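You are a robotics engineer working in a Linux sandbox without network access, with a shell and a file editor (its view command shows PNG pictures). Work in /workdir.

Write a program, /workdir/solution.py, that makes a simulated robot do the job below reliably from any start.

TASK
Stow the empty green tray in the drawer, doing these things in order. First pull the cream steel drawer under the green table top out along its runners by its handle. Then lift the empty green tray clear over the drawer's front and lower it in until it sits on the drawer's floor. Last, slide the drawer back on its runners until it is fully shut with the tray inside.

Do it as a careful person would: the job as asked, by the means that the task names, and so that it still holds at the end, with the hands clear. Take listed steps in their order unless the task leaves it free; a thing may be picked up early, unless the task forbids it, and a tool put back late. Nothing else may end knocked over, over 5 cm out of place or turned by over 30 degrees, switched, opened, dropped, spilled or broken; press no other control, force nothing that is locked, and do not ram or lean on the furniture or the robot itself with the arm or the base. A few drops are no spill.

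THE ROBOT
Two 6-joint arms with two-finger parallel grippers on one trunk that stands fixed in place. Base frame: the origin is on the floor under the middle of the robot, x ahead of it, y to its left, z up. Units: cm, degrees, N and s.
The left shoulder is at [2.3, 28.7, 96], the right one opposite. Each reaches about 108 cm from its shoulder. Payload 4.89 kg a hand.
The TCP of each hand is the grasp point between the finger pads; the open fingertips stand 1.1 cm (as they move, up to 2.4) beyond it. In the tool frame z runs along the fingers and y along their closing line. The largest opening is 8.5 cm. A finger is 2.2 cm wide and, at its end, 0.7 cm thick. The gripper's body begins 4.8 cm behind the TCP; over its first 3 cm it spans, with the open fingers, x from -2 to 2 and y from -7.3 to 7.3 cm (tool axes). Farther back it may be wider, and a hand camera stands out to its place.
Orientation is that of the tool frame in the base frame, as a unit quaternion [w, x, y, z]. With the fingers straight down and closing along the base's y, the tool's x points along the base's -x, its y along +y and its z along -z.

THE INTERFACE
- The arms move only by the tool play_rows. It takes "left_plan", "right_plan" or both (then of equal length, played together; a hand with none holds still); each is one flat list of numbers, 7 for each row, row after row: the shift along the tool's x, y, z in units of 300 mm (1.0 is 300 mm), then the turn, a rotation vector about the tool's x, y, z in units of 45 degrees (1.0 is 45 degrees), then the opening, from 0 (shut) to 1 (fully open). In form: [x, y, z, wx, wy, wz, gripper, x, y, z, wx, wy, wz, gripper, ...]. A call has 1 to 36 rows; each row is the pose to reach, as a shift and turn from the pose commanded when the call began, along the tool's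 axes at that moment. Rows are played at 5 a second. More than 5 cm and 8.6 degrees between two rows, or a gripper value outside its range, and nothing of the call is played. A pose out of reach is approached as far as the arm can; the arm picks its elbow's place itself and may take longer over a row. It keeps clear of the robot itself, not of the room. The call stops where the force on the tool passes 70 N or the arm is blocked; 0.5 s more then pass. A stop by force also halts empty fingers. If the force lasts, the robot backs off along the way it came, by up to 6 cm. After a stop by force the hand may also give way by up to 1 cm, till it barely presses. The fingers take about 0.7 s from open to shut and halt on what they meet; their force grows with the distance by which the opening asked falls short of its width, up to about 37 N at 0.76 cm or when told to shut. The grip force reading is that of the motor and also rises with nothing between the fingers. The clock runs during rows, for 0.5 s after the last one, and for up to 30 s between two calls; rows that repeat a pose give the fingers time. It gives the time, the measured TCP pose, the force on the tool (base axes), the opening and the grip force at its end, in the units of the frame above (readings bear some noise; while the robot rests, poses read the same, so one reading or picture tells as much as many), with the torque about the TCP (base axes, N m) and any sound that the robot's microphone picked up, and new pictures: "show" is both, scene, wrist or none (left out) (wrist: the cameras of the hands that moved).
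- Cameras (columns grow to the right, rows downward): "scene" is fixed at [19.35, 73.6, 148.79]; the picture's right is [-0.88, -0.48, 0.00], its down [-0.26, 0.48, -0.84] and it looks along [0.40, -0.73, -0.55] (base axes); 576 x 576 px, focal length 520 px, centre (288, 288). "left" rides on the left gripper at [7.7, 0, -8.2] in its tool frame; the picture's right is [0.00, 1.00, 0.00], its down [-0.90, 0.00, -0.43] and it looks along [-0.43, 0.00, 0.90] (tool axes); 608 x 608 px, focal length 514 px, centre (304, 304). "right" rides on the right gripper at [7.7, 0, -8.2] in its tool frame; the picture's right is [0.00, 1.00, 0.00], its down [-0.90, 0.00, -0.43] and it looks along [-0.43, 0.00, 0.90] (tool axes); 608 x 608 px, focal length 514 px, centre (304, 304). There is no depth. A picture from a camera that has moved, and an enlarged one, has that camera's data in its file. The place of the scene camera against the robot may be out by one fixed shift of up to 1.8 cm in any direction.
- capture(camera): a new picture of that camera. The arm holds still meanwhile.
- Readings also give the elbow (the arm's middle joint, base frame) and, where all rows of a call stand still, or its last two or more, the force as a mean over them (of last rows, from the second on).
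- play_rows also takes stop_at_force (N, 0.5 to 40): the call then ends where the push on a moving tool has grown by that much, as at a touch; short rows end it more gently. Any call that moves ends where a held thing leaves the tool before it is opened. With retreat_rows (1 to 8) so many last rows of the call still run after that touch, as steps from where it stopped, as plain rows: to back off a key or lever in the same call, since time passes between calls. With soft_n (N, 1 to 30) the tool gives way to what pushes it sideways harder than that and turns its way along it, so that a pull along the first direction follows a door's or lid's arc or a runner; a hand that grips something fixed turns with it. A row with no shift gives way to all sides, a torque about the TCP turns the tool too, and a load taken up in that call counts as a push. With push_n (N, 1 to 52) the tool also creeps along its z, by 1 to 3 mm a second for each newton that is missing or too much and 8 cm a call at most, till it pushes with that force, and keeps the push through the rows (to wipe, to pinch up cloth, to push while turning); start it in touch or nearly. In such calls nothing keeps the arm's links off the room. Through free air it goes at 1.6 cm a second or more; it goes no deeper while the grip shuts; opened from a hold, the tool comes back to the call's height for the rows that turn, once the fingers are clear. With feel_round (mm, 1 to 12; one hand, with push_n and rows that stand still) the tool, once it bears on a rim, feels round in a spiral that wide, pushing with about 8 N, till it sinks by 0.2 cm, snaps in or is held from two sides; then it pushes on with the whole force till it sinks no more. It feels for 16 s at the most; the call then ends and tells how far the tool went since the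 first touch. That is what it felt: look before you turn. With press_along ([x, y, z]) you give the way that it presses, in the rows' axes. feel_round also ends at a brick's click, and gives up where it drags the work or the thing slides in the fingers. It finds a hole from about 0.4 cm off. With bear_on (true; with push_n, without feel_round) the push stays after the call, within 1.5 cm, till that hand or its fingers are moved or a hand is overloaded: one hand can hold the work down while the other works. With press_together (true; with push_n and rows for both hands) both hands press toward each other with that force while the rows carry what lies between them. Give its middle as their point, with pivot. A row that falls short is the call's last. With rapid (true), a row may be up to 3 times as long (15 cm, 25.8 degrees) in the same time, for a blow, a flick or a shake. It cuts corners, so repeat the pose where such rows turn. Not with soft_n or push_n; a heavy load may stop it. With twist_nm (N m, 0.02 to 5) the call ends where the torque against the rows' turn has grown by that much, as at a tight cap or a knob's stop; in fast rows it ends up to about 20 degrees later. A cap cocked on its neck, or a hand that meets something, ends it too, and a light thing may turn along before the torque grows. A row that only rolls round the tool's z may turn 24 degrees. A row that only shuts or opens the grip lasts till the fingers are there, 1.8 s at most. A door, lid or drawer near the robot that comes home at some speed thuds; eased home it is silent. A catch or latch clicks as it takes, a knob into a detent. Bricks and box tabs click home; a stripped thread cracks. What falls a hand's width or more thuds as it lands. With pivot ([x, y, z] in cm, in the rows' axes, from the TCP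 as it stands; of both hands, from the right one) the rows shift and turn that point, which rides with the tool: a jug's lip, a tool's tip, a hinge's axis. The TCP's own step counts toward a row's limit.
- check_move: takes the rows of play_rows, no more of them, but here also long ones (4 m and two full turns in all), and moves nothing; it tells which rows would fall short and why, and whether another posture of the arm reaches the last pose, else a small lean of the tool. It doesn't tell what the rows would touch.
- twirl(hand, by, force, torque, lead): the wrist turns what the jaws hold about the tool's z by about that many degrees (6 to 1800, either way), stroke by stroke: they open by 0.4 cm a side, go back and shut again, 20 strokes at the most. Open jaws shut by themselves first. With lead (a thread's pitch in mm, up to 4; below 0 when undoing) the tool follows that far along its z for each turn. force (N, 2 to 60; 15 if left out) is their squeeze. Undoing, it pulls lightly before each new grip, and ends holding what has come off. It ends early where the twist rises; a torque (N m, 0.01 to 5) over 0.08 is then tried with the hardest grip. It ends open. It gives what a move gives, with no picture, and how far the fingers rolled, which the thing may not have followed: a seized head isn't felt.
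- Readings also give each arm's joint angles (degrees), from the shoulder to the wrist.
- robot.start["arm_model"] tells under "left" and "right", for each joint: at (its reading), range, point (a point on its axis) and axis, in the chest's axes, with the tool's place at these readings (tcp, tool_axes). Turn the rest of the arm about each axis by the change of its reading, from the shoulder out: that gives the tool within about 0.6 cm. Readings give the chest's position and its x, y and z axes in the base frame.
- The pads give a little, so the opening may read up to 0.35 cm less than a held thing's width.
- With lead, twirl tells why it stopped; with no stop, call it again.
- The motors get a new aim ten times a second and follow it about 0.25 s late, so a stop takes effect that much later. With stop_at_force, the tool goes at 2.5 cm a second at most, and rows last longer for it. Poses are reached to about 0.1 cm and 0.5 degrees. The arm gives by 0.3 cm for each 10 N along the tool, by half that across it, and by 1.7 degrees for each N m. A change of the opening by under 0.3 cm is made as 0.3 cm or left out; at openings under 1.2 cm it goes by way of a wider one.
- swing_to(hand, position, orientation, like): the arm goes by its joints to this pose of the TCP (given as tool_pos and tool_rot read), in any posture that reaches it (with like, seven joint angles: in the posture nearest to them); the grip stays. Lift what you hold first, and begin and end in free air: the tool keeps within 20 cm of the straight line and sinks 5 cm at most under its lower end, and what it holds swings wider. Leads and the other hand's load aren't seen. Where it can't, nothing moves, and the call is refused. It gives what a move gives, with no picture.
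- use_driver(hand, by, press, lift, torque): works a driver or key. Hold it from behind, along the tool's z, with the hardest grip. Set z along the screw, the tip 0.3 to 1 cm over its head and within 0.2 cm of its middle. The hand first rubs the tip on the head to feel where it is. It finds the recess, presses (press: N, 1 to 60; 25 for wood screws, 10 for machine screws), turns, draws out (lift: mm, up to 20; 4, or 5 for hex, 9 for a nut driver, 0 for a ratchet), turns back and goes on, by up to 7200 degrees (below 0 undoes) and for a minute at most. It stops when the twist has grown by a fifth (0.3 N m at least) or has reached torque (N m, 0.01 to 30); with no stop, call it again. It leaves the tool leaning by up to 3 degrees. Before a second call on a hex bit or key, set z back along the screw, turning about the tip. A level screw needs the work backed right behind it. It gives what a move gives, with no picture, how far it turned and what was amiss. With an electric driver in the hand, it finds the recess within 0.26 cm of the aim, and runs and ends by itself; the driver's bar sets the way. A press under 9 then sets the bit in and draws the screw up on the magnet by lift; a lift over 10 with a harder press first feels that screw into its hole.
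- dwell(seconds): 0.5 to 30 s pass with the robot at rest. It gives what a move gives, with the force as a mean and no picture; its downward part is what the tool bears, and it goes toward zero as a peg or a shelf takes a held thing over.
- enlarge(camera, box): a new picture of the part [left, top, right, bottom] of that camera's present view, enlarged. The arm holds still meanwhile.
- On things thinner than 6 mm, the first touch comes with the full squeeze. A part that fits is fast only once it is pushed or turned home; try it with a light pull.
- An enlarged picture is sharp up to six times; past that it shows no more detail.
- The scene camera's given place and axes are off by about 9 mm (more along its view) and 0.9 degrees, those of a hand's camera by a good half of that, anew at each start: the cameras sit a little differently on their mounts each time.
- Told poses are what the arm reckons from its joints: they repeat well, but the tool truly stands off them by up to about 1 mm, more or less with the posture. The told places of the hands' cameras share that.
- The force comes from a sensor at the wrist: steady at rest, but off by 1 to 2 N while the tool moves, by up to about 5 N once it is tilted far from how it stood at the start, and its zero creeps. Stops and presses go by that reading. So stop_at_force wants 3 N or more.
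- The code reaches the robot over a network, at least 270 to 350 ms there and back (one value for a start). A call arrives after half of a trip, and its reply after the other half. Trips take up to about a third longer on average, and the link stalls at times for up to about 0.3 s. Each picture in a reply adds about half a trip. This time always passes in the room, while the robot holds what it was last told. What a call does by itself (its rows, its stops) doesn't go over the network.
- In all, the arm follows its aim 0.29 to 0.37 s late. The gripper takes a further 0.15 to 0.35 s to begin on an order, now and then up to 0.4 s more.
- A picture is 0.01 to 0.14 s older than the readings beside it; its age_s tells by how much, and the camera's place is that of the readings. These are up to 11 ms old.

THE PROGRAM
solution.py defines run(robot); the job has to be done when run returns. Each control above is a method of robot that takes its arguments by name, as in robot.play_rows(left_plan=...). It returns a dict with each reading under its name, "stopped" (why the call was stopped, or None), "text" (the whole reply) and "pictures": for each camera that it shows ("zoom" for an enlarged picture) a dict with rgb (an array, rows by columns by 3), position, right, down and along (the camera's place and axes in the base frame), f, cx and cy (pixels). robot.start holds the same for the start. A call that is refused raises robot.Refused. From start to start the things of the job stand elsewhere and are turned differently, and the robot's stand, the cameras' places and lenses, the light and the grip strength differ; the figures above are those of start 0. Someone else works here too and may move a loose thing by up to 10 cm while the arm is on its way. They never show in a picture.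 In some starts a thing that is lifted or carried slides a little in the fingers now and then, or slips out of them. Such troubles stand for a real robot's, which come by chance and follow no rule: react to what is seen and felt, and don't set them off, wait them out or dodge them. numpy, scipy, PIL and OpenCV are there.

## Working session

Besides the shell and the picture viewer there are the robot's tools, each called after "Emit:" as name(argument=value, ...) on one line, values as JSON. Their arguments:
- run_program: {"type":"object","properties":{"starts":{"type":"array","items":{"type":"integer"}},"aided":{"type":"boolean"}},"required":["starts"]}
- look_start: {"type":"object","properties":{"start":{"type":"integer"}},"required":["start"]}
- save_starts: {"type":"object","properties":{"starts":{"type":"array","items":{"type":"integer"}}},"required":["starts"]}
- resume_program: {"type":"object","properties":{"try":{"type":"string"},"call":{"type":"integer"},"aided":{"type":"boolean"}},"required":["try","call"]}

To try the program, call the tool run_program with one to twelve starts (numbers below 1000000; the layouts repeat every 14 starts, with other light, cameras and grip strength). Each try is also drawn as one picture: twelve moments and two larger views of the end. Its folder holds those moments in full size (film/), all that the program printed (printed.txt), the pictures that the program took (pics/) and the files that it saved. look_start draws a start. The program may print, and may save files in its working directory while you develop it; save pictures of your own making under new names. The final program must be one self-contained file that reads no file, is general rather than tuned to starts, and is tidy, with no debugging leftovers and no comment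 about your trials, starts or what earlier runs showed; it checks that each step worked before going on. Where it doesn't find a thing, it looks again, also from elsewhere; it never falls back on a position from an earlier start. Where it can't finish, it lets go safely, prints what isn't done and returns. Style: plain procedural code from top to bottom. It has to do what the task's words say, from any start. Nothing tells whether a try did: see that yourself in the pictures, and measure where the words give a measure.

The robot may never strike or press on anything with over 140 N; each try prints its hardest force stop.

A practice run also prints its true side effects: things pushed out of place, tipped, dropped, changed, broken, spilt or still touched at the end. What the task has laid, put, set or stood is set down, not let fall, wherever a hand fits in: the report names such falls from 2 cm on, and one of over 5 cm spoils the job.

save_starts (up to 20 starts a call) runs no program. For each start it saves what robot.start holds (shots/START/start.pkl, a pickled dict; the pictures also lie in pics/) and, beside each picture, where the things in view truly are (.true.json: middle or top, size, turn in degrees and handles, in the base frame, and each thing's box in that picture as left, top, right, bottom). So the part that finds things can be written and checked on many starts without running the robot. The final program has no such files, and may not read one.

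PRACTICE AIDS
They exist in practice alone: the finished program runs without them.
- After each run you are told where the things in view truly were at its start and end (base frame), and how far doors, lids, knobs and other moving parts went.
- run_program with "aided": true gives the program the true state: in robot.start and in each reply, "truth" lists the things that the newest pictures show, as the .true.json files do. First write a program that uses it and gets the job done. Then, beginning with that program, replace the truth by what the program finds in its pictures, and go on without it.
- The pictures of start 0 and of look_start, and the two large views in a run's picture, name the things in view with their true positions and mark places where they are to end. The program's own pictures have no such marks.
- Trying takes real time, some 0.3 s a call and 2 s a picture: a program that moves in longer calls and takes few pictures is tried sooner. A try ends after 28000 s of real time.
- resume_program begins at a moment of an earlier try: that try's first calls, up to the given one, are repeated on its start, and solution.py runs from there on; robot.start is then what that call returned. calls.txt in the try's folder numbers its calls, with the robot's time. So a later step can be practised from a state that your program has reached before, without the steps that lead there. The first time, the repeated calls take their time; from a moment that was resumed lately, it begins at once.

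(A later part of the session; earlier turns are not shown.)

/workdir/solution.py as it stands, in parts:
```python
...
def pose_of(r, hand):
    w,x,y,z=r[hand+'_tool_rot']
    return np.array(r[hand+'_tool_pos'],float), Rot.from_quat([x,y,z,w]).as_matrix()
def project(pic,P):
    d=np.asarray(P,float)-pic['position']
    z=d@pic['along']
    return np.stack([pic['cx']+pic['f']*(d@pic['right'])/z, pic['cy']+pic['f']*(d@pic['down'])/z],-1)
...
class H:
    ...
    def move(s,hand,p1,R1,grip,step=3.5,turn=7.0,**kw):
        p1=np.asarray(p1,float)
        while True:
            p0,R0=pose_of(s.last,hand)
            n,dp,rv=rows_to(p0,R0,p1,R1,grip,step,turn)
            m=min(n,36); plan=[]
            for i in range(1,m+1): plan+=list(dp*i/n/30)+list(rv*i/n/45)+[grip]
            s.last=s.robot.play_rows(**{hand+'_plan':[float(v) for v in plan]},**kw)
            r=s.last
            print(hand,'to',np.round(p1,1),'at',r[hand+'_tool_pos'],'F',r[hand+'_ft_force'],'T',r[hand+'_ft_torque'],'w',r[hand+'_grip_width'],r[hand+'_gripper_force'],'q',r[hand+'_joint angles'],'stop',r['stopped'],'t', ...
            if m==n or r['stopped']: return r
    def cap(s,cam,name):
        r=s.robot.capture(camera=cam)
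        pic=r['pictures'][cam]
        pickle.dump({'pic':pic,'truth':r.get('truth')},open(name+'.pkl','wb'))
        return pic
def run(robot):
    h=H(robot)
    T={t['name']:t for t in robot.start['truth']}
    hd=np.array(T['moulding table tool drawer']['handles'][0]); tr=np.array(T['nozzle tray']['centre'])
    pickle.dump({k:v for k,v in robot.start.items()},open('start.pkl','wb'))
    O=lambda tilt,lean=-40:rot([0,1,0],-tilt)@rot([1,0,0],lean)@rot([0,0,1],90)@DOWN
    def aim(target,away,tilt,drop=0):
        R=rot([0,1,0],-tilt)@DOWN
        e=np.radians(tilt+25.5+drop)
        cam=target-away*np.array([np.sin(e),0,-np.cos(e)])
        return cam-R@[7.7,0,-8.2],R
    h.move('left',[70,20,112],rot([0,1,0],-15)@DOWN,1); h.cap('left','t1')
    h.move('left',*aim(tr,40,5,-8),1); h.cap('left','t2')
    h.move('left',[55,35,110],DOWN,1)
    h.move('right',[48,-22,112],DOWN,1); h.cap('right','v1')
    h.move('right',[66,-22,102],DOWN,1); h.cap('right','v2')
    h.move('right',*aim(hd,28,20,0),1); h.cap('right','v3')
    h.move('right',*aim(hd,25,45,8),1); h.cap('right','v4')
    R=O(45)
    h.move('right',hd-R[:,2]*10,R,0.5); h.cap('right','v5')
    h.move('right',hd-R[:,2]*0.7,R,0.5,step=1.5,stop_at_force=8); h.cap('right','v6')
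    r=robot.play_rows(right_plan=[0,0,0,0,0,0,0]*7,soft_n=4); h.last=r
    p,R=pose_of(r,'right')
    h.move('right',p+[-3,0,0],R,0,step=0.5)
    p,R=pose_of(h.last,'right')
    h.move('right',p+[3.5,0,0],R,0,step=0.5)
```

View /tmp/a.png

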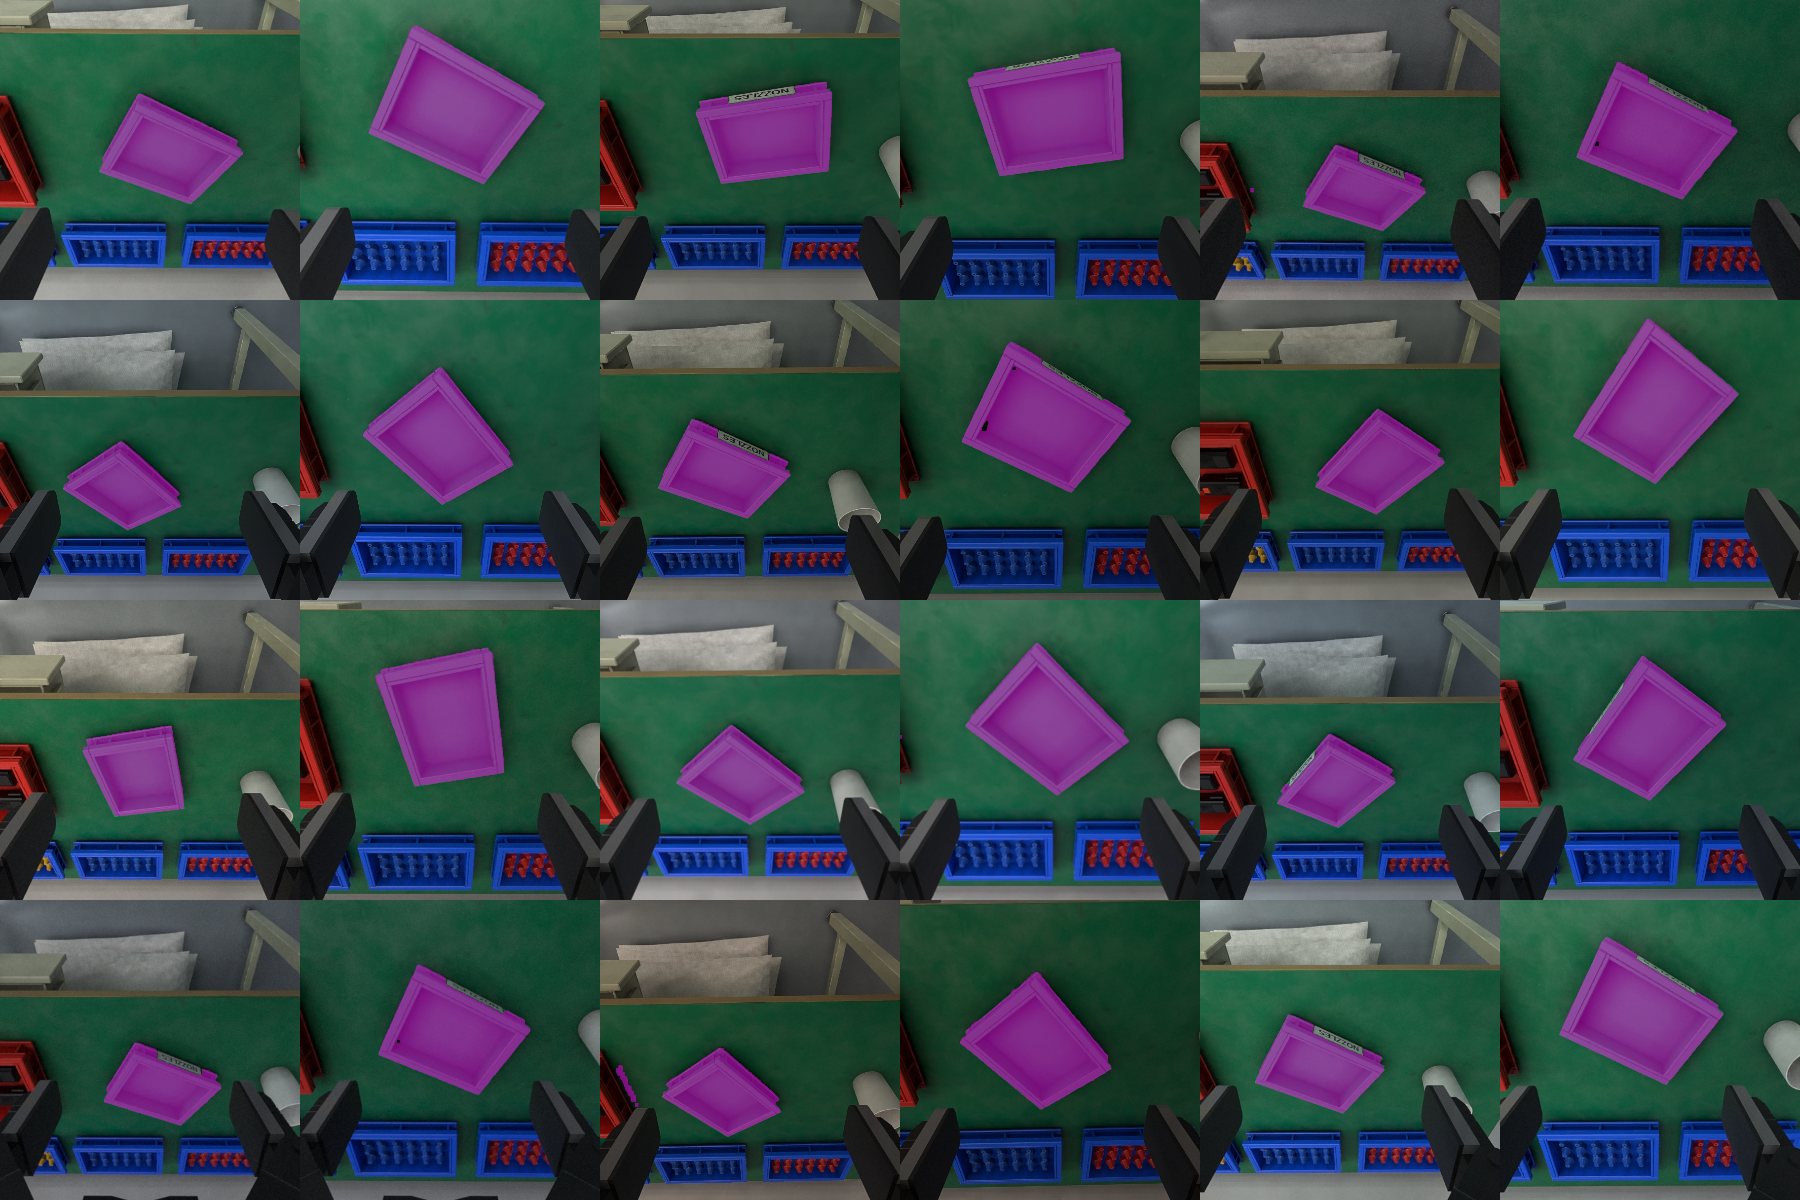

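```bash
cd /workdir/dev; cat > main.py <<'E'
"""Stow the empty green tray in the drawer under the green table.

The right hand works the drawer and the left hand carries the tray. Units: cm, degrees, N.
A pose is a pair (position, axes), the axes being the columns of a matrix in the base frame.
"""
import itertools

import cv2
import numpy as np
from scipy.optimize import least_squares
from scipy.spatial.transform import Rotation
from scipy.stats import siegelslopes

UP = np.array([0.0, 0.0, 1.0])
FINGERS_DOWN = np.diag([-1.0, 1.0, -1.0])

# The robot's build.
ARM_FOOT = {"left": np.array([6.0, 42.0, 96.0]), "right": np.array([6.0, -42.0, 96.0])}
LIMBS, WRIST_ASIDE, WRIST_AHEAD, HAND_LENGTH = 81.7, 13.3, 10.0, 24.2
FULL_OPENING = 8.5
CAMERA_AT, CAMERA_PITCH = np.array([7.7, 0.0, -8.2]), 25.5
HAND_BALLS = [((0, 3.3, 0), 1.3), ((0, -3.3, 0), 1.3), ((0, 5.8, -7), 1.8), ((0, -5.8, -7), 1.8),
              ((8, 0, -9), 3.0), ((0, 0, -13), 4.5), ((0, 0, -19), 4.5), ((0, 0, -24), 6.0)]

# The tray's build.
TRAY, TRAY_WALL = np.array([20.0, 16.0, 4.5]), 1.85
TRAY_CORNERS = np.array(list(itertools.product((-0.5, 0.5), repeat=3))) * TRAY

# The drawer's build, from the middle of its handle's bar: x inward, y to the left, z up.
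BAR_LENGTH, BAR_WIDTH = 12.7, 1.2
FRONT_X, INSIDE_X, INSIDE_Y = 4.0, (7.5, 41.5), 18.5
FLOOR_Z, RIM_Z = -5.5, 6.5
TABLE_X, TABLE_Z = 4.5, 13.0

# How the job is done.
PULL = 35.0            # nearly the whole length of the runners
BAR_IN_HAND = 0.8      # the bar lies this far beyond the TCP
CARRY_HEIGHT = 9.5     # the tray's foot over the table top, clear of the other trays
TRAY_OPENING = 6.5

now = {}               # the newest readings
table_hue = {}         # the table's green as each camera sees it


# ---------------------------------------------------------------- geometry

def unit(v):
    return v / np.linalg.norm(v)


def turn(axis, degrees):
    return Rotation.from_rotvec(unit(np.array(axis, float)) * degrees, degrees=True).as_matrix()


def turn_vector(axes):
    return Rotation.from_matrix(axes).as_rotvec(degrees=True)


def turn_by(vector):
    return Rotation.from_rotvec(vector, degrees=True).as_matrix()


def wrap(degrees):
    return (degrees + 180) % 360 - 180


def slant(axes):
    """How far a thing is from level."""
    return np.degrees(np.arccos(np.clip(axes[2, 2], -1, 1)))


def compose(a, b):
    return a[0] + a[1] @ b[0], a[1] @ b[1]


def invert(a):
    return -a[1].T @ a[0], a[1].T


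def shifted(pose, by):
    return pose[0] + by, pose[1]


# ---------------------------------------------------------------- moving

def hand_pose(hand):
    w, x, y, z = now[hand + "_tool_rot"]
    return np.array(now[hand + "_tool_pos"], float), Rotation.from_quat([x, y, z, w]).as_matrix()


def arm_shape(hand, pose):
    """The arm's spare reach, last joint's roll, heading and forearm's end at a tool pose."""
    position, axes = pose
    side = 1 if hand == "left" else -1
    wrist = position - HAND_LENGTH * axes[:, 2]
    x, y, _ = wrist - ARM_FOOT[hand]
    heading = np.arctan2(y, x) + side * np.arcsin(min(1.0, WRIST_ASIDE / np.hypot(x, y)))
    aside = np.array([-np.sin(heading), np.cos(heading), 0.0])
    ahead = unit(np.cross(axes[:, 2], aside))
    forearm_end = wrist - WRIST_AHEAD * ahead + side * WRIST_ASIDE * aside
    roll = np.degrees(np.arctan2(-axes[:, 1] @ ahead, -axes[:, 0] @ ahead))
    spare = LIMBS - np.linalg.norm(forearm_end - ARM_FOOT[hand])
    return spare, roll, np.degrees(heading), forearm_end


def in_reach(hand, poses):
    return all(spare > 1.0 and abs(roll) < 168
               for spare, roll, _, _ in (arm_shape(hand, pose) for pose in poses))


def yaw_and_lean(hand, pose):
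    """Split an orientation into a yaw, counted within the wrist's range, and a lean."""
    _, _, z, w = Rotation.from_matrix(FINGERS_DOWN @ pose[1]).as_quat()
    _, roll, heading, _ = arm_shape(hand, pose)
    yaw = heading + roll + wrap(-2 * np.degrees(np.arctan2(z, w)) - heading - roll)
    return yaw, turn_vector((turn(UP, yaw) @ FINGERS_DOWN).T @ pose[1])


def line(hand, start, goal, step=3.5, pivot=np.zeros(3)):
    """Poses that take the point `pivot` of the tool straight from one pose to another."""
    (yaw0, lean0), (yaw1, lean1) = yaw_and_lean(hand, start), yaw_and_lean(hand, goal)
    point0, point1 = start[0] + start[1] @ pivot, goal[0] + goal[1] @ pivot
    angle = abs(yaw1 - yaw0) + np.linalg.norm(lean1 - lean0)
    count = int(max(np.linalg.norm(point1 - point0) / step, angle / 6.5)) + 1
    poses = []
    for s in np.arange(1, count + 1) / count:
        axes = turn(UP, yaw0 + s * (yaw1 - yaw0)) @ FINGERS_DOWN @ turn_by(lean0 + s * (lean1 - lean0))
        poses.append((point0 + s * (point1 - point0) - axes @ pivot, axes))
    return poses


def play(robot, hand, poses, opening, **options):
    """Play poses in one call. False if the call was stopped."""
    origin = invert(hand_pose(hand))
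    plan = []
    for pose in poses:
        shift, axes = compose(origin, pose)
        plan += [*(shift / 30), *(turn_vector(axes) / 45), opening / FULL_OPENING]
    now.update(robot.play_rows(**{hand + "_plan": [float(v) for v in plan]}, **options))
    return not now["stopped"]


def move(robot, hand, goal, opening=FULL_OPENING, step=3.5, pivot=np.zeros(3), **options):
    """Go straight to a pose. False if the hand was stopped or fell short."""
    for _ in range(6):
        poses = line(hand, hand_pose(hand), goal, step, pivot)
        if not play(robot, hand, poses[:26], opening, **options):
            return False
        if len(poses) <= 26:
            break
    return np.linalg.norm(hand_pose(hand)[0] - goal[0]) < 1.5


def travel(robot, hand, goal, opening=FULL_OPENING, step=3.5):
    """A move of an empty hand through free air, which has to arrive."""
    if not move(robot, hand, goal, opening, step):
        raise RuntimeError(f"the {hand} hand did not get to {np.round(goal[0])}")


def set_fingers(robot, hand, opening, **options):
    play(robot, hand, [hand_pose(hand)] * 7, opening, **options)
    return now[hand + "_grip_width"]


def view_pose(target, distance, tilt, yaw=0.0, below=0.0):
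    """The tool pose whose camera has the target `below` degrees under the picture's middle."""
    axes = turn(UP, yaw) @ turn([0, 1, 0], -tilt) @ FINGERS_DOWN
    sight = turn(UP, yaw) @ turn([0, 1, 0], -(tilt + CAMERA_PITCH + below)) @ -UP
    return target - distance * sight - axes @ CAMERA_AT, axes


# ---------------------------------------------------------------- pictures

def look(robot, hand):
    return robot.capture(camera=hand)["pictures"][hand]


def project(pic, points):
    d = points - pic["position"]
    depth = np.maximum(d @ pic["along"], 1.0)
    return np.stack([pic["cx"] + pic["f"] * (d @ pic["right"]) / depth,
                     pic["cy"] + pic["f"] * (d @ pic["down"]) / depth], axis=-1)


def ray(pic, u, v):
    return pic["along"] + ((u - pic["cx"]) * pic["right"] + (v - pic["cy"]) * pic["down"]) / pic["f"]


def sample(pic, image, grid):
    """The image's values at a grid of points in space; NaN outside the picture."""
    uv = (project(pic, grid) - 0.5).astype(np.float32)
    return cv2.remap(image.astype(np.float32), uv[..., 0], uv[..., 1], cv2.INTER_LINEAR,
                     borderValue=float("nan"))


def colours(pic):
    """Hue (degrees), saturation and brightness (0 to 1)."""
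    rgb = cv2.GaussianBlur(pic["rgb"].astype(np.float32) / 255, (0, 0), 1.3)
    return cv2.split(cv2.cvtColor(rgb, cv2.COLOR_RGB2HSV))


def greens(pic):
    hue, saturation, brightness = colours(pic)
    return (hue > 115) & (hue < 175) & (saturation > 0.4) & (brightness > 0.08)


def yellowness(pic):
    """About 0.2 higher on cream paint than on steel or the grey floor, in any light."""
    rgb = cv2.GaussianBlur(pic["rgb"].astype(np.float32), (0, 0), 1.0) + 4
    return np.log((rgb[..., 0] + rgb[..., 1]) / (2 * rgb[..., 2]))


def tidy(mask, operation, rows, columns):
    return cv2.morphologyEx(mask.astype(np.uint8), operation, np.ones((rows, columns), np.uint8))


def learn_table_hue(hand, pic):
    green = greens(pic)
    if hand not in table_hue and green.mean() > 0.08:
        table_hue[hand] = np.percentile(colours(pic)[0][green], 70)


# ---------------------------------------------------------------- finding the drawer

def edge_plane(pic):
    """The normal of the plane through the camera and the table's near edge, or None."""
    green = tidy(greens(pic), cv2.MORPH_OPEN, 9, 25)
    u = np.flatnonzero(green.any(axis=0) & (green[3] == 0))[::4]
    if len(u) < 30:
        return None
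    v = green[:, u].argmax(axis=0)
    slope, offset = siegelslopes(v, u)
    on_edge = abs(v - slope * u - offset) < 3
    if on_edge.sum() < 30:
        return None
    slope, offset = np.polyfit(u[on_edge], v[on_edge], 1)
    return unit(np.cross(ray(pic, 0, offset), ray(pic, 600, 600 * slope + offset)))


def drawer_guess(far, near):
    """A rough pose of the handle from two pictures of the table's edge, or None."""
    planes = [edge_plane(far), edge_plane(near)]
    if planes[0] is None or planes[1] is None:
        return None
    along = unit(sum(np.cross(n, UP) * np.sign(np.cross(n, UP)[1]) for n in planes))
    edge = np.linalg.solve(planes + [along], [planes[0] @ far["position"], planes[1] @ near["position"],
                                              along @ far["position"]])
    aside, height = np.meshgrid(np.arange(-60, 60, 0.25), np.arange(-4, -34, -0.25))
    grid = edge + aside[..., None] * along + height[..., None] * UP
    yellow = yellowness(far)
    yellow = sample(far, yellow - np.median(yellow[:150]), grid)
    cream = (yellow > 0.12) & (yellow < 0.4) & (sample(far, colours(far)[2], grid) > 0.25)
    cream = tidy(tidy(cream, cv2.MORPH_CLOSE, 5, 9), cv2.MORPH_OPEN, 17, 101)
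    count, _, stats, middles = cv2.connectedComponentsWithStats(cream)
    if count < 2:
        return None
    column, row = middles[1 + stats[1:, cv2.CC_STAT_AREA].argmax()].astype(int)
    inward = np.cross(along, UP)
    return grid[row, column] - TABLE_X * inward, np.column_stack([inward, along, UP])


def sight_bar(pic, handle):
    """A point on the line of sight to the middle of the steel bar near `handle`, or None."""
    cell = 0.05
    along = handle[1][:, 1]
    across = unit(np.cross(along, handle[0] - pic["position"]))
    a, b = np.meshgrid(np.arange(-320, 321) * cell, np.arange(-110, 111) * cell)
    grid = handle[0] + a[..., None] * along + b[..., None] * across
    yellow = sample(pic, yellowness(pic), grid)
    grey = np.clip(np.nan_to_num(np.nanpercentile(yellow, 75) - yellow), 0, 0.2)
    length, width = int(BAR_LENGTH / cell) | 1, int(BAR_WIDTH / cell) | 1
    bar, wider, longer, shorter = (cv2.boxFilter(grey, -1, size, normalize=False) for size in (
        (length, width), (length, width + 20), (length + 30, width), (length - 30, width)))
    flanks = bar / (length * width) - (wider - bar) / (length * 20)
    ends = (2 * bar - shorter - longer) / (30 * width)
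    inner = np.s_[width:-width, length // 2 + 15:-length // 2 - 15]
    score = (flanks + ends / 2)[inner]
    best = np.unravel_index(score.argmax(), score.shape)
    if flanks[inner][best] < 0.06 or ends[inner][best] < 0.04:
        return None
    return grid[inner][best]


def locate_bar(pics, handle):
    """The handle's pose where the lines of sight of several pictures meet, or None."""
    for _ in range(2):
        points = [sight_bar(pic, handle) for pic in pics]
        if any(point is None for point in points):
            return None
        sights = [unit(point - pic["position"]) for point, pic in zip(points, pics)]
        normals = [np.eye(3) - np.outer(sight, sight) for sight in sights]
        middle = np.linalg.solve(sum(normals), sum(n @ p for n, p in zip(normals, points)))
        handle = middle, handle[1]
    return handle if all(np.linalg.norm(n @ (p - middle)) < 1.0 for n, p in zip(normals, points)) else None


def front_views(handle):
    yaw = turn_vector(handle[1])[2]
    return view_pose(handle[0], 28, 20, yaw), view_pose(handle[0], 25, 45, yaw, below=8)


def find_handle(robot):
    """Find the shut drawer's handle: roughly from above, then closely from the front."""
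    for x, y in ((48, -22), (44, -42), (44, -5), (38, -30)):
        pics = []
        for position in ((x, y, 112.0), (x + 18, y, 102.0)):
            travel(robot, "right", (np.array(position), FINGERS_DOWN))
            pics.append(look(robot, "right"))
            learn_table_hue("right", pics[-1])
        guess = drawer_guess(*pics)
        if guess is None:
            continue
        views = front_views(guess)
        above = shifted(views[0], (pics[1]["position"][2] - 8 - views[0][0][2]) * UP)
        travel(robot, "right", above)
        pics = []
        for view in views:
            move(robot, "right", view)
            pics.append(look(robot, "right"))
        handle = locate_bar(pics, guess)
        if handle is not None:
            return handle
        travel(robot, "right", above)
    raise RuntimeError("the drawer's handle was not found")


# ---------------------------------------------------------------- working the drawer

def handle_grip(handle, out):
    """The tool's pose on the bar with the drawer `out` cm open.

    The hand leans back from the table's edge while the drawer is in, and rolls upright round
    the bar as it comes out; that and a lean to the left keep the wrist off the robot's body.
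    """
    tilt = np.interp(out, (3, 23), (45, 26))
    axes = turn([0, 1, 0], -tilt) @ turn([1, 0, 0], -45) @ turn(UP, 90) @ FINGERS_DOWN
    return compose(handle, (np.array([-out, 0, 0]) - BAR_IN_HAND * axes[:, 2], axes))


def beside_handle(handle, out, back):
    grip = handle_grip(handle, out)
    return shifted(grip, -back * grip[1][:, 2])


def bar_in_hand():
    position, axes = hand_pose("right")
    return position + BAR_IN_HAND * axes[:, 2]


def drawn_out(handle):
    return float((handle[0] - bar_in_hand()) @ handle[1][:, 0])


def holds_bar():
    return abs(now["right_grip_width"] - BAR_WIDTH) < 0.4


def handle_opening(out):
    return np.interp(out, (3, 23), (4.3, 2.8))


def take_handle(robot, handle, out):
    """Slip the fingers over the bar and shut them, giving way so that they centre on it."""
    opening = handle_opening(out)
    if out > 10:
        travel(robot, "right", shifted(beside_handle(handle, out, 4), 20 * UP + 5 * handle[1][:, 0]), opening)
        travel(robot, "right", shifted(beside_handle(handle, out, 4), 4 * UP), opening)
        travel(robot, "right", beside_handle(handle, out, 4), opening, step=1.5)
    else:
        travel(robot, "right", beside_handle(handle, out, 10), opening)
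        travel(robot, "right", beside_handle(handle, out, 5), opening, step=1.5)
    if move(robot, "right", handle_grip(handle, out), opening, step=0.4, stop_at_force=8):
        set_fingers(robot, "right", 0, soft_n=4)
        if holds_bar():
            return True
    leave_handle(robot, handle)
    return False


def leave_handle(robot, handle):
    """Open the fingers a little, draw them off the bar and rise in front of the table."""
    out = drawn_out(handle)
    opening = handle_opening(out)
    set_fingers(robot, "right", opening)
    pose = hand_pose("right")
    pose = shifted(pose, -(4 if out > 10 else 10) * pose[1][:, 2])
    move(robot, "right", pose, opening, step=0.8)
    move(robot, "right", shifted(pose, 20 * UP + (5 if out > 20 else -3) * handle[1][:, 0]), opening)


def slide(robot, handle, to, force, step=1.2):
    """Slide the held drawer along its runners. False if something stopped it."""
    start = drawn_out(handle)
    outs = np.linspace(start, to, min(36, int(abs(to - start) / step) + 1) + 1)
    held = bar_in_hand() + start * handle[1][:, 0], handle[1]
    return play(robot, "right", [handle_grip(held, out) for out in outs[1:]], 0,
                stop_at_force=force, soft_n=8)


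def open_drawer(robot):
    """Pull the drawer out by its handle. Gives the handle's shut pose and how far it is out."""
    for _ in range(3):
        handle = find_handle(robot)
        if take_handle(robot, handle, 0.0):
            break
    else:
        raise RuntimeError("the handle could not be gripped")
    handle = bar_in_hand(), handle[1]
    for _ in range(3):
        slide(robot, handle, PULL, 40)
        out = drawn_out(handle)
        if out > PULL - 2 or not holds_bar():
            break
    if not holds_bar() or out < PULL - 7:
        raise RuntimeError(f"the drawer came out by {out:.0f} cm only")
    inward = unit((handle[0] - bar_in_hand()) * [1, 1, 0])
    handle = handle[0], np.column_stack([inward, np.cross(UP, inward), UP])
    leave_handle(robot, handle)
    return handle, out


def shut_drawer(robot, handle, out):
    """Slide the drawer in, ease it home against its stop and see that it stays there."""
    for _ in range(3):
        if not take_handle(robot, handle, out):
            continue
        if out > 2:
            slide(robot, handle, 1.5, 40)
        for force in (12, 20, 30):
            if not slide(robot, handle, -1.5, force, step=0.15) and drawn_out(handle) < 0.3:
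                break
        out = drawn_out(handle)
        leave_handle(robot, handle)
        if out < 0.3:
            return
    raise RuntimeError(f"the drawer is still {out:.1f} cm open")


# ---------------------------------------------------------------- finding the tray

def tray_outline(hand, pic):
    """Points of the tray's outer outline in a picture, without its hidden parts, or None."""
    hue, saturation, brightness = colours(pic)
    table = table_hue.get(hand, 152.0)
    mask = (hue > table - 30) & (hue < table - 8.5) & (saturation > 0.52) & (brightness > 0.08)
    mask = tidy(tidy(tidy(mask, cv2.MORPH_OPEN, 3, 3), cv2.MORPH_CLOSE, 5, 5), cv2.MORPH_OPEN, 7, 7)
    pieces, _ = cv2.findContours(mask, cv2.RETR_EXTERNAL, cv2.CHAIN_APPROX_NONE)
    largest = max((cv2.contourArea(piece) for piece in pieces), default=0)
    if largest < 1500:
        return None
    points = np.vstack([piece[:, 0] for piece in pieces if cv2.contourArea(piece) > 0.15 * largest])
    hidden = tidy(tidy((saturation < 0.4) & (brightness < 0.22), cv2.MORPH_OPEN, 5, 5), cv2.MORPH_DILATE, 17, 17)
    hidden[:4] = hidden[-4:] = hidden[:, :4] = hidden[:, -4:] = 1
    keep = (hidden[points[:, 1], points[:, 0]] == 0) & (beyond_hull(points, points) > -3)
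    points = points[keep] + 0.5
    return points[::len(points) // 200 + 1] if len(points) > 80 else None


def beyond_hull(corners, points):
    """How far each point lies outside the convex hull of the corners (pixels)."""
    hull = corners[cv2.convexHull(corners.astype(np.float32), returnPoints=False)[:, 0]]
    sides = np.roll(hull, -1, axis=0) - hull
    normals = np.column_stack([sides[:, 1], -sides[:, 0]]) / np.linalg.norm(sides, axis=1)[:, None]
    return (points @ normals.T - (hull * normals).sum(axis=1)).max(axis=1)


def fit_tray(views, guess, leeway):
    """Fit the tray's box to outlines; `leeway` is how far the guess may be off in position (3)
    and turn (3). Gives the pose and the share of the outline that it explains."""
    def pose_at(x):
        return guess[0] + x[:3] * leeway[:3], turn_by(x[3:] * leeway[3:]) @ guess[1]

    def misfit(x):
        middle, axes = pose_at(x)
        corners = middle + TRAY_CORNERS @ axes.T
        return np.concatenate([beyond_hull(project(pic, corners), points) for pic, points in views])

    x = np.zeros(6)
    for scale in (12.0, 4.0, 1.5):
        weight = 1 / np.sqrt(1 + (misfit(x) / (2 * scale)) ** 2) if scale < 12 else 1.0
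        x = least_squares(lambda x: np.r_[weight * misfit(x), 5 * x], x, max_nfev=25).x
    return pose_at(x), float(np.mean(abs(misfit(x)) < 3))


def see_tray(hand, pic, height):
    """The tray's pose, taken as level, from one picture, and how well it fits; or None."""
    points = tray_outline(hand, pic)
    if points is None:
        return None
    sight = ray(pic, *(points.min(axis=0) + points.max(axis=0)) / 2)
    middle = pic["position"] + sight * (height - pic["position"][2]) / min(sight[2], -0.2)
    leeway = np.array([20, 20, 10, 0, 0, 90])
    return max((fit_tray([(pic, points)], (middle, turn(UP, yaw)), leeway) for yaw in range(0, 180, 30)),
               key=lambda fit: fit[1])


def support_height(handle, middle):
    """The height of what a tray with this middle would stand on: the table or the drawer's floor."""
    on_table = compose(invert(handle), (middle, np.eye(3)))[0][0] > TABLE_X
    return handle[0][2] + (TABLE_Z if on_table else FLOOR_Z)


def top_view(middle):
    """A reachable pose of the left hand that shows all of a tray with this middle."""
    yaw = np.degrees(np.arctan2(*(middle - ARM_FOOT["left"])[1::-1])) + 10
    for tilt in range(0, 45, 5):
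        view = view_pose(middle, 40, tilt, yaw, below=-5)
        if in_reach("left", [view]):
            break
    return view


def find_tray(robot, handle, out, near=None):
    """Look over the table and the drawer for the tray. Gives its pose, whether it stands flat
    on one of them, and the picture."""
    table = handle[0][2] + TABLE_Z
    spots = [compose(handle, (np.array(spot), np.eye(3)))[0] for spot in (
        (24, 42, TABLE_Z), (20 - out, 5, 0), (18, 10, TABLE_Z), (24, 68, TABLE_Z), (-8, 35, 0))]
    for spot in ([] if near is None else [near]) + spots:
        for _ in range(3):
            view = top_view(spot)
            view[0][2] = max(view[0][2], table + 15)
            move(robot, "left", view)
            pic = look(robot, "left")
            learn_table_hue("left", pic)
            seen = see_tray("left", pic, support_height(handle, spot) + TRAY[2] / 2)
            if seen is None or seen[0][0][2] < handle[0][2] + FLOOR_Z - 10:
                break
            (middle, axes), share = seen
            centred = np.linalg.norm((middle - spot)[:2]) < 7
            spot = middle
            if not centred:
                continue
            rest = support_height(handle, middle) + TRAY[2] / 2
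            if share > 0.85 and abs(middle[2] - rest) < 3:
                sight = middle - pic["position"]
                return (middle + sight * (rest - middle[2]) / sight[2], axes), True, pic
    raise RuntimeError("the tray was not found")


# ---------------------------------------------------------------- planning the tray's way

def wall_grips():
    """Grips on the tray's walls, as (awkwardness, tool pose in the tray's frame), best first."""
    grips = []
    for wall, side, pitch, aside in itertools.product(
            range(4), (1, -1), (-45, -37, -30, -20, -10, 0, 10, 17, 24), (0, 2.5, -2.5, 5, -5)):
        outward = turn(UP, 90 * wall)[:, 0]
        along = side * np.cross(UP, outward)
        axes = np.column_stack([along, np.cross(-UP, along), -UP]) @ turn([0, 1, 0], -pitch)
        position = (TRAY[wall % 2] - TRAY_WALL) / 2 * outward + aside * along + (3.5 - TRAY[2] / 2) * UP
        grips.append((abs(pitch) / 10 + abs(aside) + (wall % 2 == 0), (position, axes)))
    return sorted(grips, key=lambda grip: grip[0])


def hand_is_clear(pose, handle, out):
    """Whether the left hand and wrist keep off the table and the open drawer's walls."""
    balls = [(pose[0] + pose[1] @ middle, radius) for middle, radius in HAND_BALLS]
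    for middle, radius in balls + [(arm_shape("left", pose)[3], 7.0)]:
        x, y, z = handle[1].T @ (middle - handle[0])
        inside = min(x + out - INSIDE_X[0], INSIDE_Y - abs(y))
        to_wall = np.hypot(max(0, inside, -inside - 3.5), max(0, z - RIM_Z))
        to_table = np.hypot(max(0, TABLE_X - x), max(0, z - TABLE_Z))
        if to_table < radius + 0.7 or (x < TABLE_X and to_wall < radius + 0.7):
            return False
    return True


def crowding(pic, tray, grip, handle):
    """The share of the table beside the gripped wall that other things take up."""
    closing = grip[1][:, 1] * np.sign(grip[1][:, 1] @ grip[0])
    a, b = np.meshgrid(np.arange(2, 7, 0.5), np.arange(-4, 4.1, 0.5))
    grid = grip[0] + a[..., None] * closing + b[..., None] * np.cross(UP, closing)
    grid = tray[0] + grid @ tray[1].T
    on_table = (grid - handle[0]) @ handle[1][:, 0] > TABLE_X + 3
    return np.mean(on_table & (sample(pic, pic["green"], grid) < 0.5))


def carry_height(handle):
    return handle[0][2] + TABLE_Z + CARRY_HEIGHT + TRAY[2] / 2


def at_height(pose, height):
    return shifted(pose, (height - pose[0][2]) * UP)


def plan_tray(tray, pic, handle, out):
    """Choose a grip and a square place in the drawer such that the whole way is in reach.
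    Gives the grip in the tray's frame and the tray's pose in the drawer."""
    pic = dict(pic, green=greens(pic))
    high = carry_height(handle)
    free_middle = np.array([(INSIDE_X[0] - out + min(INSIDE_X[1] - out, TABLE_X)) / 2, 0, FLOOR_Z + TRAY[2] / 2])
    best = (np.inf, None, None)
    for awkwardness, grip in wall_grips():
        if awkwardness >= best[0]:
            break
        pick, lifted = compose(tray, grip), compose(at_height(tray, high), grip)
        if not (in_reach("left", [pick, lifted]) and hand_is_clear(pick, handle, out)):
            continue
        awkwardness += 30 * crowding(pic, tray, grip, handle)
        for quarter in range(4):
            axes = turn(UP, 90 * quarter)
            away_from_hand = -2.0 * unit(axes @ grip[0] * [1, 1, 0])
            place = compose(handle, (free_middle + away_from_hand, axes))
            lowered, over = compose(place, grip), compose(at_height(place, high), grip)
            swing = abs(yaw_and_lean("left", over)[0] - yaw_and_lean("left", lifted)[0])
            cost = awkwardness + swing / 90
            if (cost < best[0] and hand_is_clear(lowered, handle, out)
                    and in_reach("left", line("left", lifted, over, 8, invert(grip)[0]) + [lowered])):
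                best = cost, grip, place
    if best[1] is None:
        raise RuntimeError("the tray is out of reach")
    return best[1:]


# ---------------------------------------------------------------- moving the tray

def holds_tray():
    return abs(now["left_grip_width"] - TRAY_WALL) < 0.9


def tray_still_there(robot, tray):
    """Look closely. Gives the tray's refined pose, or None if it isn't where it was."""
    pic = look(robot, "left")
    points = tray_outline("left", pic)
    if points is None:
        return None
    seen, share = fit_tray([(pic, points)], tray, np.array([2, 2, 0.5, 1, 1, 5]))
    turned = turn_vector(seen[1] @ tray[1].T)[2]
    if share < 0.7 or np.linalg.norm(seen[0] - tray[0]) > 2.5 or abs(turned) > 6:
        return None
    return np.r_[seen[0][:2], tray[0][2]], turn(UP, turned) @ tray[1]


def leave_tray(robot, handle, opening):
    """Open the fingers and rise straight up to the carrying height."""
    set_fingers(robot, "left", opening)
    pose = hand_pose("left")
    move(robot, "left", shifted(pose, 5 * UP), opening, step=1.0)
    move(robot, "left", at_height(pose, max(pose[0][2] + 5, carry_height(handle))), opening)


def take_tray(robot, tray, grip, handle):
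    """Grip the tray by a wall, looking again on the way down. Gives its pose in the hand, or None."""
    above = compose(at_height(tray, carry_height(handle)), grip)
    travel(robot, "left", at_height(above, above[0][2] + 1), TRAY_OPENING)
    travel(robot, "left", shifted(compose(tray, grip), 9 * UP), TRAY_OPENING)
    tray = tray_still_there(robot, tray)
    if tray is not None:
        pick = compose(tray, grip)
        travel(robot, "left", shifted(pick, 5.5 * UP), TRAY_OPENING, step=1.5)
        if not move(robot, "left", pick, TRAY_OPENING, step=0.4, stop_at_force=5):
            move(robot, "left", shifted(hand_pose("left"), UP), TRAY_OPENING, step=0.5)
        if hand_pose("left")[0][2] < pick[0][2] + 2 and tray_still_there(robot, tray) is not None:
            set_fingers(robot, "left", 0)
            if holds_tray():
                return invert(grip)
    leave_tray(robot, handle, TRAY_OPENING)
    return None


def carry(robot, held, goal, step=2.5, **options):
    """Bring the held tray to a pose. False if the hand was stopped or has lost it."""
    return move(robot, "left", compose(goal, invert(held)), 0, step, held[0], **options) and holds_tray()


def recheck_hold(robot, held):
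    """Look at the carried tray with the right hand's camera, in case it has slid in the fingers."""
    pic = look(robot, "right")
    points = tray_outline("right", pic)
    if points is not None:
        hand = hand_pose("left")
        seen, share = fit_tray([(pic, points)], compose(hand, held), np.array([3, 3, 3, 15, 15, 15]))
        change = compose(invert(held), compose(invert(hand), seen))
        if share > 0.8 and (np.linalg.norm(change[0]) > 3 or slant(change[1]) > 8):
            return compose(held, change)
    return held


def set_down(robot, held, place):
    """Lower the tray till the floor bears it. False if it meets something higher up, or is lost."""
    if not carry(robot, held, shifted(place, 5 * UP), step=2.0):
        return False
    carry(robot, held, shifted(place, -2.5 * UP), step=0.3, stop_at_force=12)
    height = compose(hand_pose("left"), held)[0][2] - place[0][2]
    return holds_tray() and -2.0 < height < 3.0


def stow_tray(robot, handle, out):
    """Carry the tray into the open drawer, taking it up again until it has been set down there."""
    drawer_middle = compose(handle, (np.array([24.0 - out, 0, TABLE_Z + 2]), np.eye(3)))[0]
    travel(robot, "right", view_pose(drawer_middle, 50, 35, turn_vector(handle[1])[2] + 90))
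    near, set_in = None, False
    for _ in range(10):
        tray, flat, pic = find_tray(robot, handle, out, near)
        near = tray[0]
        if set_in and flat and near[2] < handle[0][2]:
            return
        grip, place = plan_tray(tray, pic, handle, out)
        held = take_tray(robot, tray, grip, handle)
        set_in = False
        if held is None:
            continue
        high = carry_height(handle)
        if (carry(robot, held, shifted(tray, 2 * UP), step=0.5)
                and carry(robot, held, at_height(tray, high), step=1.5)
                and carry(robot, held, at_height(place, high))):
            held = recheck_hold(robot, held)
            set_in = carry(robot, held, at_height(place, high)) and set_down(robot, held, place)
        if holds_tray() and not set_in:
            raise RuntimeError("the way into the drawer is blocked")
        near = compose(hand_pose("left"), held)[0]
        near[2] = support_height(handle, near)
        leave_tray(robot, handle, 4.5)
    raise RuntimeError("the tray could not be set in the drawer")


# ---------------------------------------------------------------- the job

def run(robot):
    now.update(robot.start)
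    for hand in ("left", "right"):
        learn_table_hue(hand, robot.start["pictures"][hand])
    left_rest = np.array([55.0, 32.0, 112.0]), FINGERS_DOWN
    try:
        travel(robot, "left", left_rest)
        handle, out = open_drawer(robot)
        stow_tray(robot, handle, out)
        travel(robot, "left", left_rest)
        shut_drawer(robot, handle, out)
        print("Done: the tray is in the drawer and the drawer is shut.")
    except (RuntimeError, robot.Refused) as trouble:
        print("Not done:", trouble)
E
cat > wrap.py <<'E'


# ======== development wrapper ========
import pickle as _pk, sys as _sys, functools as _ft, traceback as _tb
_LOG=open('log.txt','w')
def _l(*a): print(*a,file=_LOG,flush=True)
def _f(x):
    if isinstance(x,tuple) and len(x)==2 and getattr(x[1],'shape',None)==(3,3):
        return f"<{np.round(x[0],2)} {np.round(turn_vector(x[1]),1)}>"
    if isinstance(x,dict): return 'pic'
    if isinstance(x,(tuple,list)): return '('+', '.join(_f(y) for y in x)+')'
    if isinstance(x,np.ndarray): return str(np.round(x,2)) if x.size<10 else f'arr{x.shape}'
    if isinstance(x,float): return f'{x:.2f}'
    return str(x)
class _Proxy:
    def __init__(s,r): s.r=r; s.start=r.start; s.Refused=r.Refused; s.n=0; s.tr=None
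    def __getattr__(s,name):
        def call(**kw):
            s.n+=1
            who='/'.join(f.name for f in _tb.extract_stack()[:-1] if f.name not in('play','move','run','_run','w','travel','look','<module>'))[-60:]
            r=getattr(s.r,name)(**kw)
            t=''
            for x in r.get('truth') or []:
                if x['name']=='nozzle tray': t+=f" TRAY {x['centre']} y{x['yaw']} t{x['tilt']}"
                if 'now' in x: t+=f" DR {x['now']}"
            if name=='capture':
                p=dict(r['pictures'][kw['camera']]); _pk.dump({'pic':p,'truth':r.get('truth'),'now':{k:v for k,v in now.items() if k not in('pictures','truth')},'hue':dict(table_hue)},open(f'c{s.n:03d}.pkl','wb'))
                _l(s.n,'CAP',kw['camera'],who.split('/')[-1],t)
            elif name=='play_rows':
                h='left' if 'left_plan' in kw else 'right'
                snd=[l for l in r['text'].split('\n') if 'sound' in l or 'heard' in l]
                _l(s.n,f"{r['time']:.0f}s",h[0],'/'.join(who.split('/')[-2:]),len(kw[h+'_plan'])//7,r[h+'_tool_pos'],'F',r[h+'_ft_force'],'T',r[h+'_ft_torque'],'w',r[h+'_grip_width'],r[h+'_gripper_force'],('STOP '+r['stopped'][:110]) if r['stopped'] else '',*snd,t if t!=s.tr else '')
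            else: _l(s.n,name,r['text'][:200].replace('\n',' '))
            s.tr=t
            return r
        return call
def _trace(name):
    f=globals()[name]
    def w(*a,**k):
        r=f(*a,**k); _l('   ->',name,_f(r)); return r
    globals()[name]=w
for _n in ('drawer_guess','locate_bar','open_drawer','see_tray','find_tray','plan_tray','tray_still_there','recheck_hold','set_down','take_handle','take_tray','see_slanted','front_out','drawer_out'):
    if _n in globals(): _trace(_n)
_run=run
def run(robot):
    _run(_Proxy(robot))
E
cat > build.sh <<'E'
#!/bin/sh
cd /workdir; cat dev/main.py dev/wrap.py > solution.py
E
chmod +x build.sh; ./build.sh
cat > t_off.py <<'E'
import pickle,time,numpy as np
from main import *
import main
np.set_printoptions(precision=2,suppress=True)
for s in [14, 15, 16, 17, 18, 19, 20, 22, 23, 30, 31, 32]:
    L=lambda n:pickle.load(open(f'../runs/006_start{s}/{n}.pkl','rb'))
    T={t['name']:t for t in L('start')['truth']}; hd=np.array(T['moulding table tool drawer']['handles'][0]); tr=T['nozzle tray']
    v=[L('v%d'%i)['pic'] for i in range(1,7)]
    g=drawer_guess(v[0],v[1]); h=locate_bar(v[2:4],g)
    table_hue.clear(); learn_table_hue('left',L('start')['pictures']['left'])
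    t=time.time(); (c,R),sh=see_tray('left',L('t2')['pic'],82.25); t1=time.time()-t
    t=time.time(); grip,place=plan_tray((c,R),L('t2')['pic'],(hd,np.eye(3)),34.6)
    print(s,g[0]-hd,h[0]-hd,'tray',c-tr['centre'],round(wrap(2*(turn_vector(R)[2]-tr['yaw']))/2,1),round(sh,2),'grip',grip[0],round(slant(-grip[1])),place[0],round(t1,2),round(time.time()-t,2))
E
python3 t_off.py
```

```text
14 [ 0.03 -2.96 -0.88] [-0.16  0.08 -0.33] tray [-0.69  0.46  1.08] -0.4 1.0 grip [0.   7.08 1.25] 0 [ 58.2  -21.    63.75] 0.1 0.04
15 [-0.25 -2.89  0.71] [-0.01 -0.07 -0.  ] tray [-0.07  0.31  0.89] -0.2 1.0 grip [0.   7.08 1.25] 0 [ 58.2  -21.    63.75] 0.08 0.03
16 [-0.01 -0.02  1.24] [-0.05  0.23  0.23] tray [-0.82  0.02  0.7 ] 0.4 0.99 grip [0.   7.08 1.25] 20 [ 66.2  -23.    63.75] 0.08 0.03
17 [-0.99 -0.02  2.7 ] [-0.16 -0.44 -0.07] tray [ 0.02  0.13 -1.12] 0.2 1.0 grip [-9.07  0.    1.25] 20 [ 68.2  -26.    63.75] 0.08 0.04
18 [-0.2  -2.79  1.03] [-0.14  0.16  0.21] tray [ 0.11 -0.26  0.79] 0.2 0.99 grip [0.   7.08 1.25] 0 [ 63.2  -26.    63.75] 0.08 0.03
19 [-0.08  0.08  0.96] [-0.17  0.36  0.22] tray [-0.31  0.26 -0.55] -0.1 1.0 grip [-0.   -7.08  1.25] 0 [ 61.2  -14.    63.75] 0.1 0.04
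20 [-0.23 -0.82  0.58] [-0.45 -0.47 -0.19] tray [-0.01 -0.01 -0.51] 0.3 1.0 grip [0.   7.08 1.25] 10 [ 66.2  -23.    63.75] 0.09 0.04
22 [ 0.12 -0.1  -0.12] [ 0.2   0.27 -0.34] tray [ 0.66  0.16 -0.37] 0.7 1.0 grip [0.   7.08 1.25] 10 [ 63.2  -26.    63.75] 0.08 0.03
23 [-0.8   0.06  2.69] [-0.21  0.36  0.3 ] tray [ 1.    0.08 -0.88] 0.6 1.0 grip [-9.07  0.    1.25] 10 [ 68.2  -21.    63.75] 0.08 0.04Traceback (most recent call last):
  File "/workdir/dev/t_off.py", line 12, in <module>
    t=time.time(); grip,place=plan_tray((c,R),L('t2')['pic'],(hd,np.eye(3)),34.6)
                              ~~~~~~~~~^^^^^^^^^^^^^^^^^^^^^^^^^^^^^^^^^^^^^^^^^^
  File "/workdir/dev/main.py", line 612, in plan_tray
    raise RuntimeError("the tray is out of reach")
RuntimeError: the tray is out of reach
```

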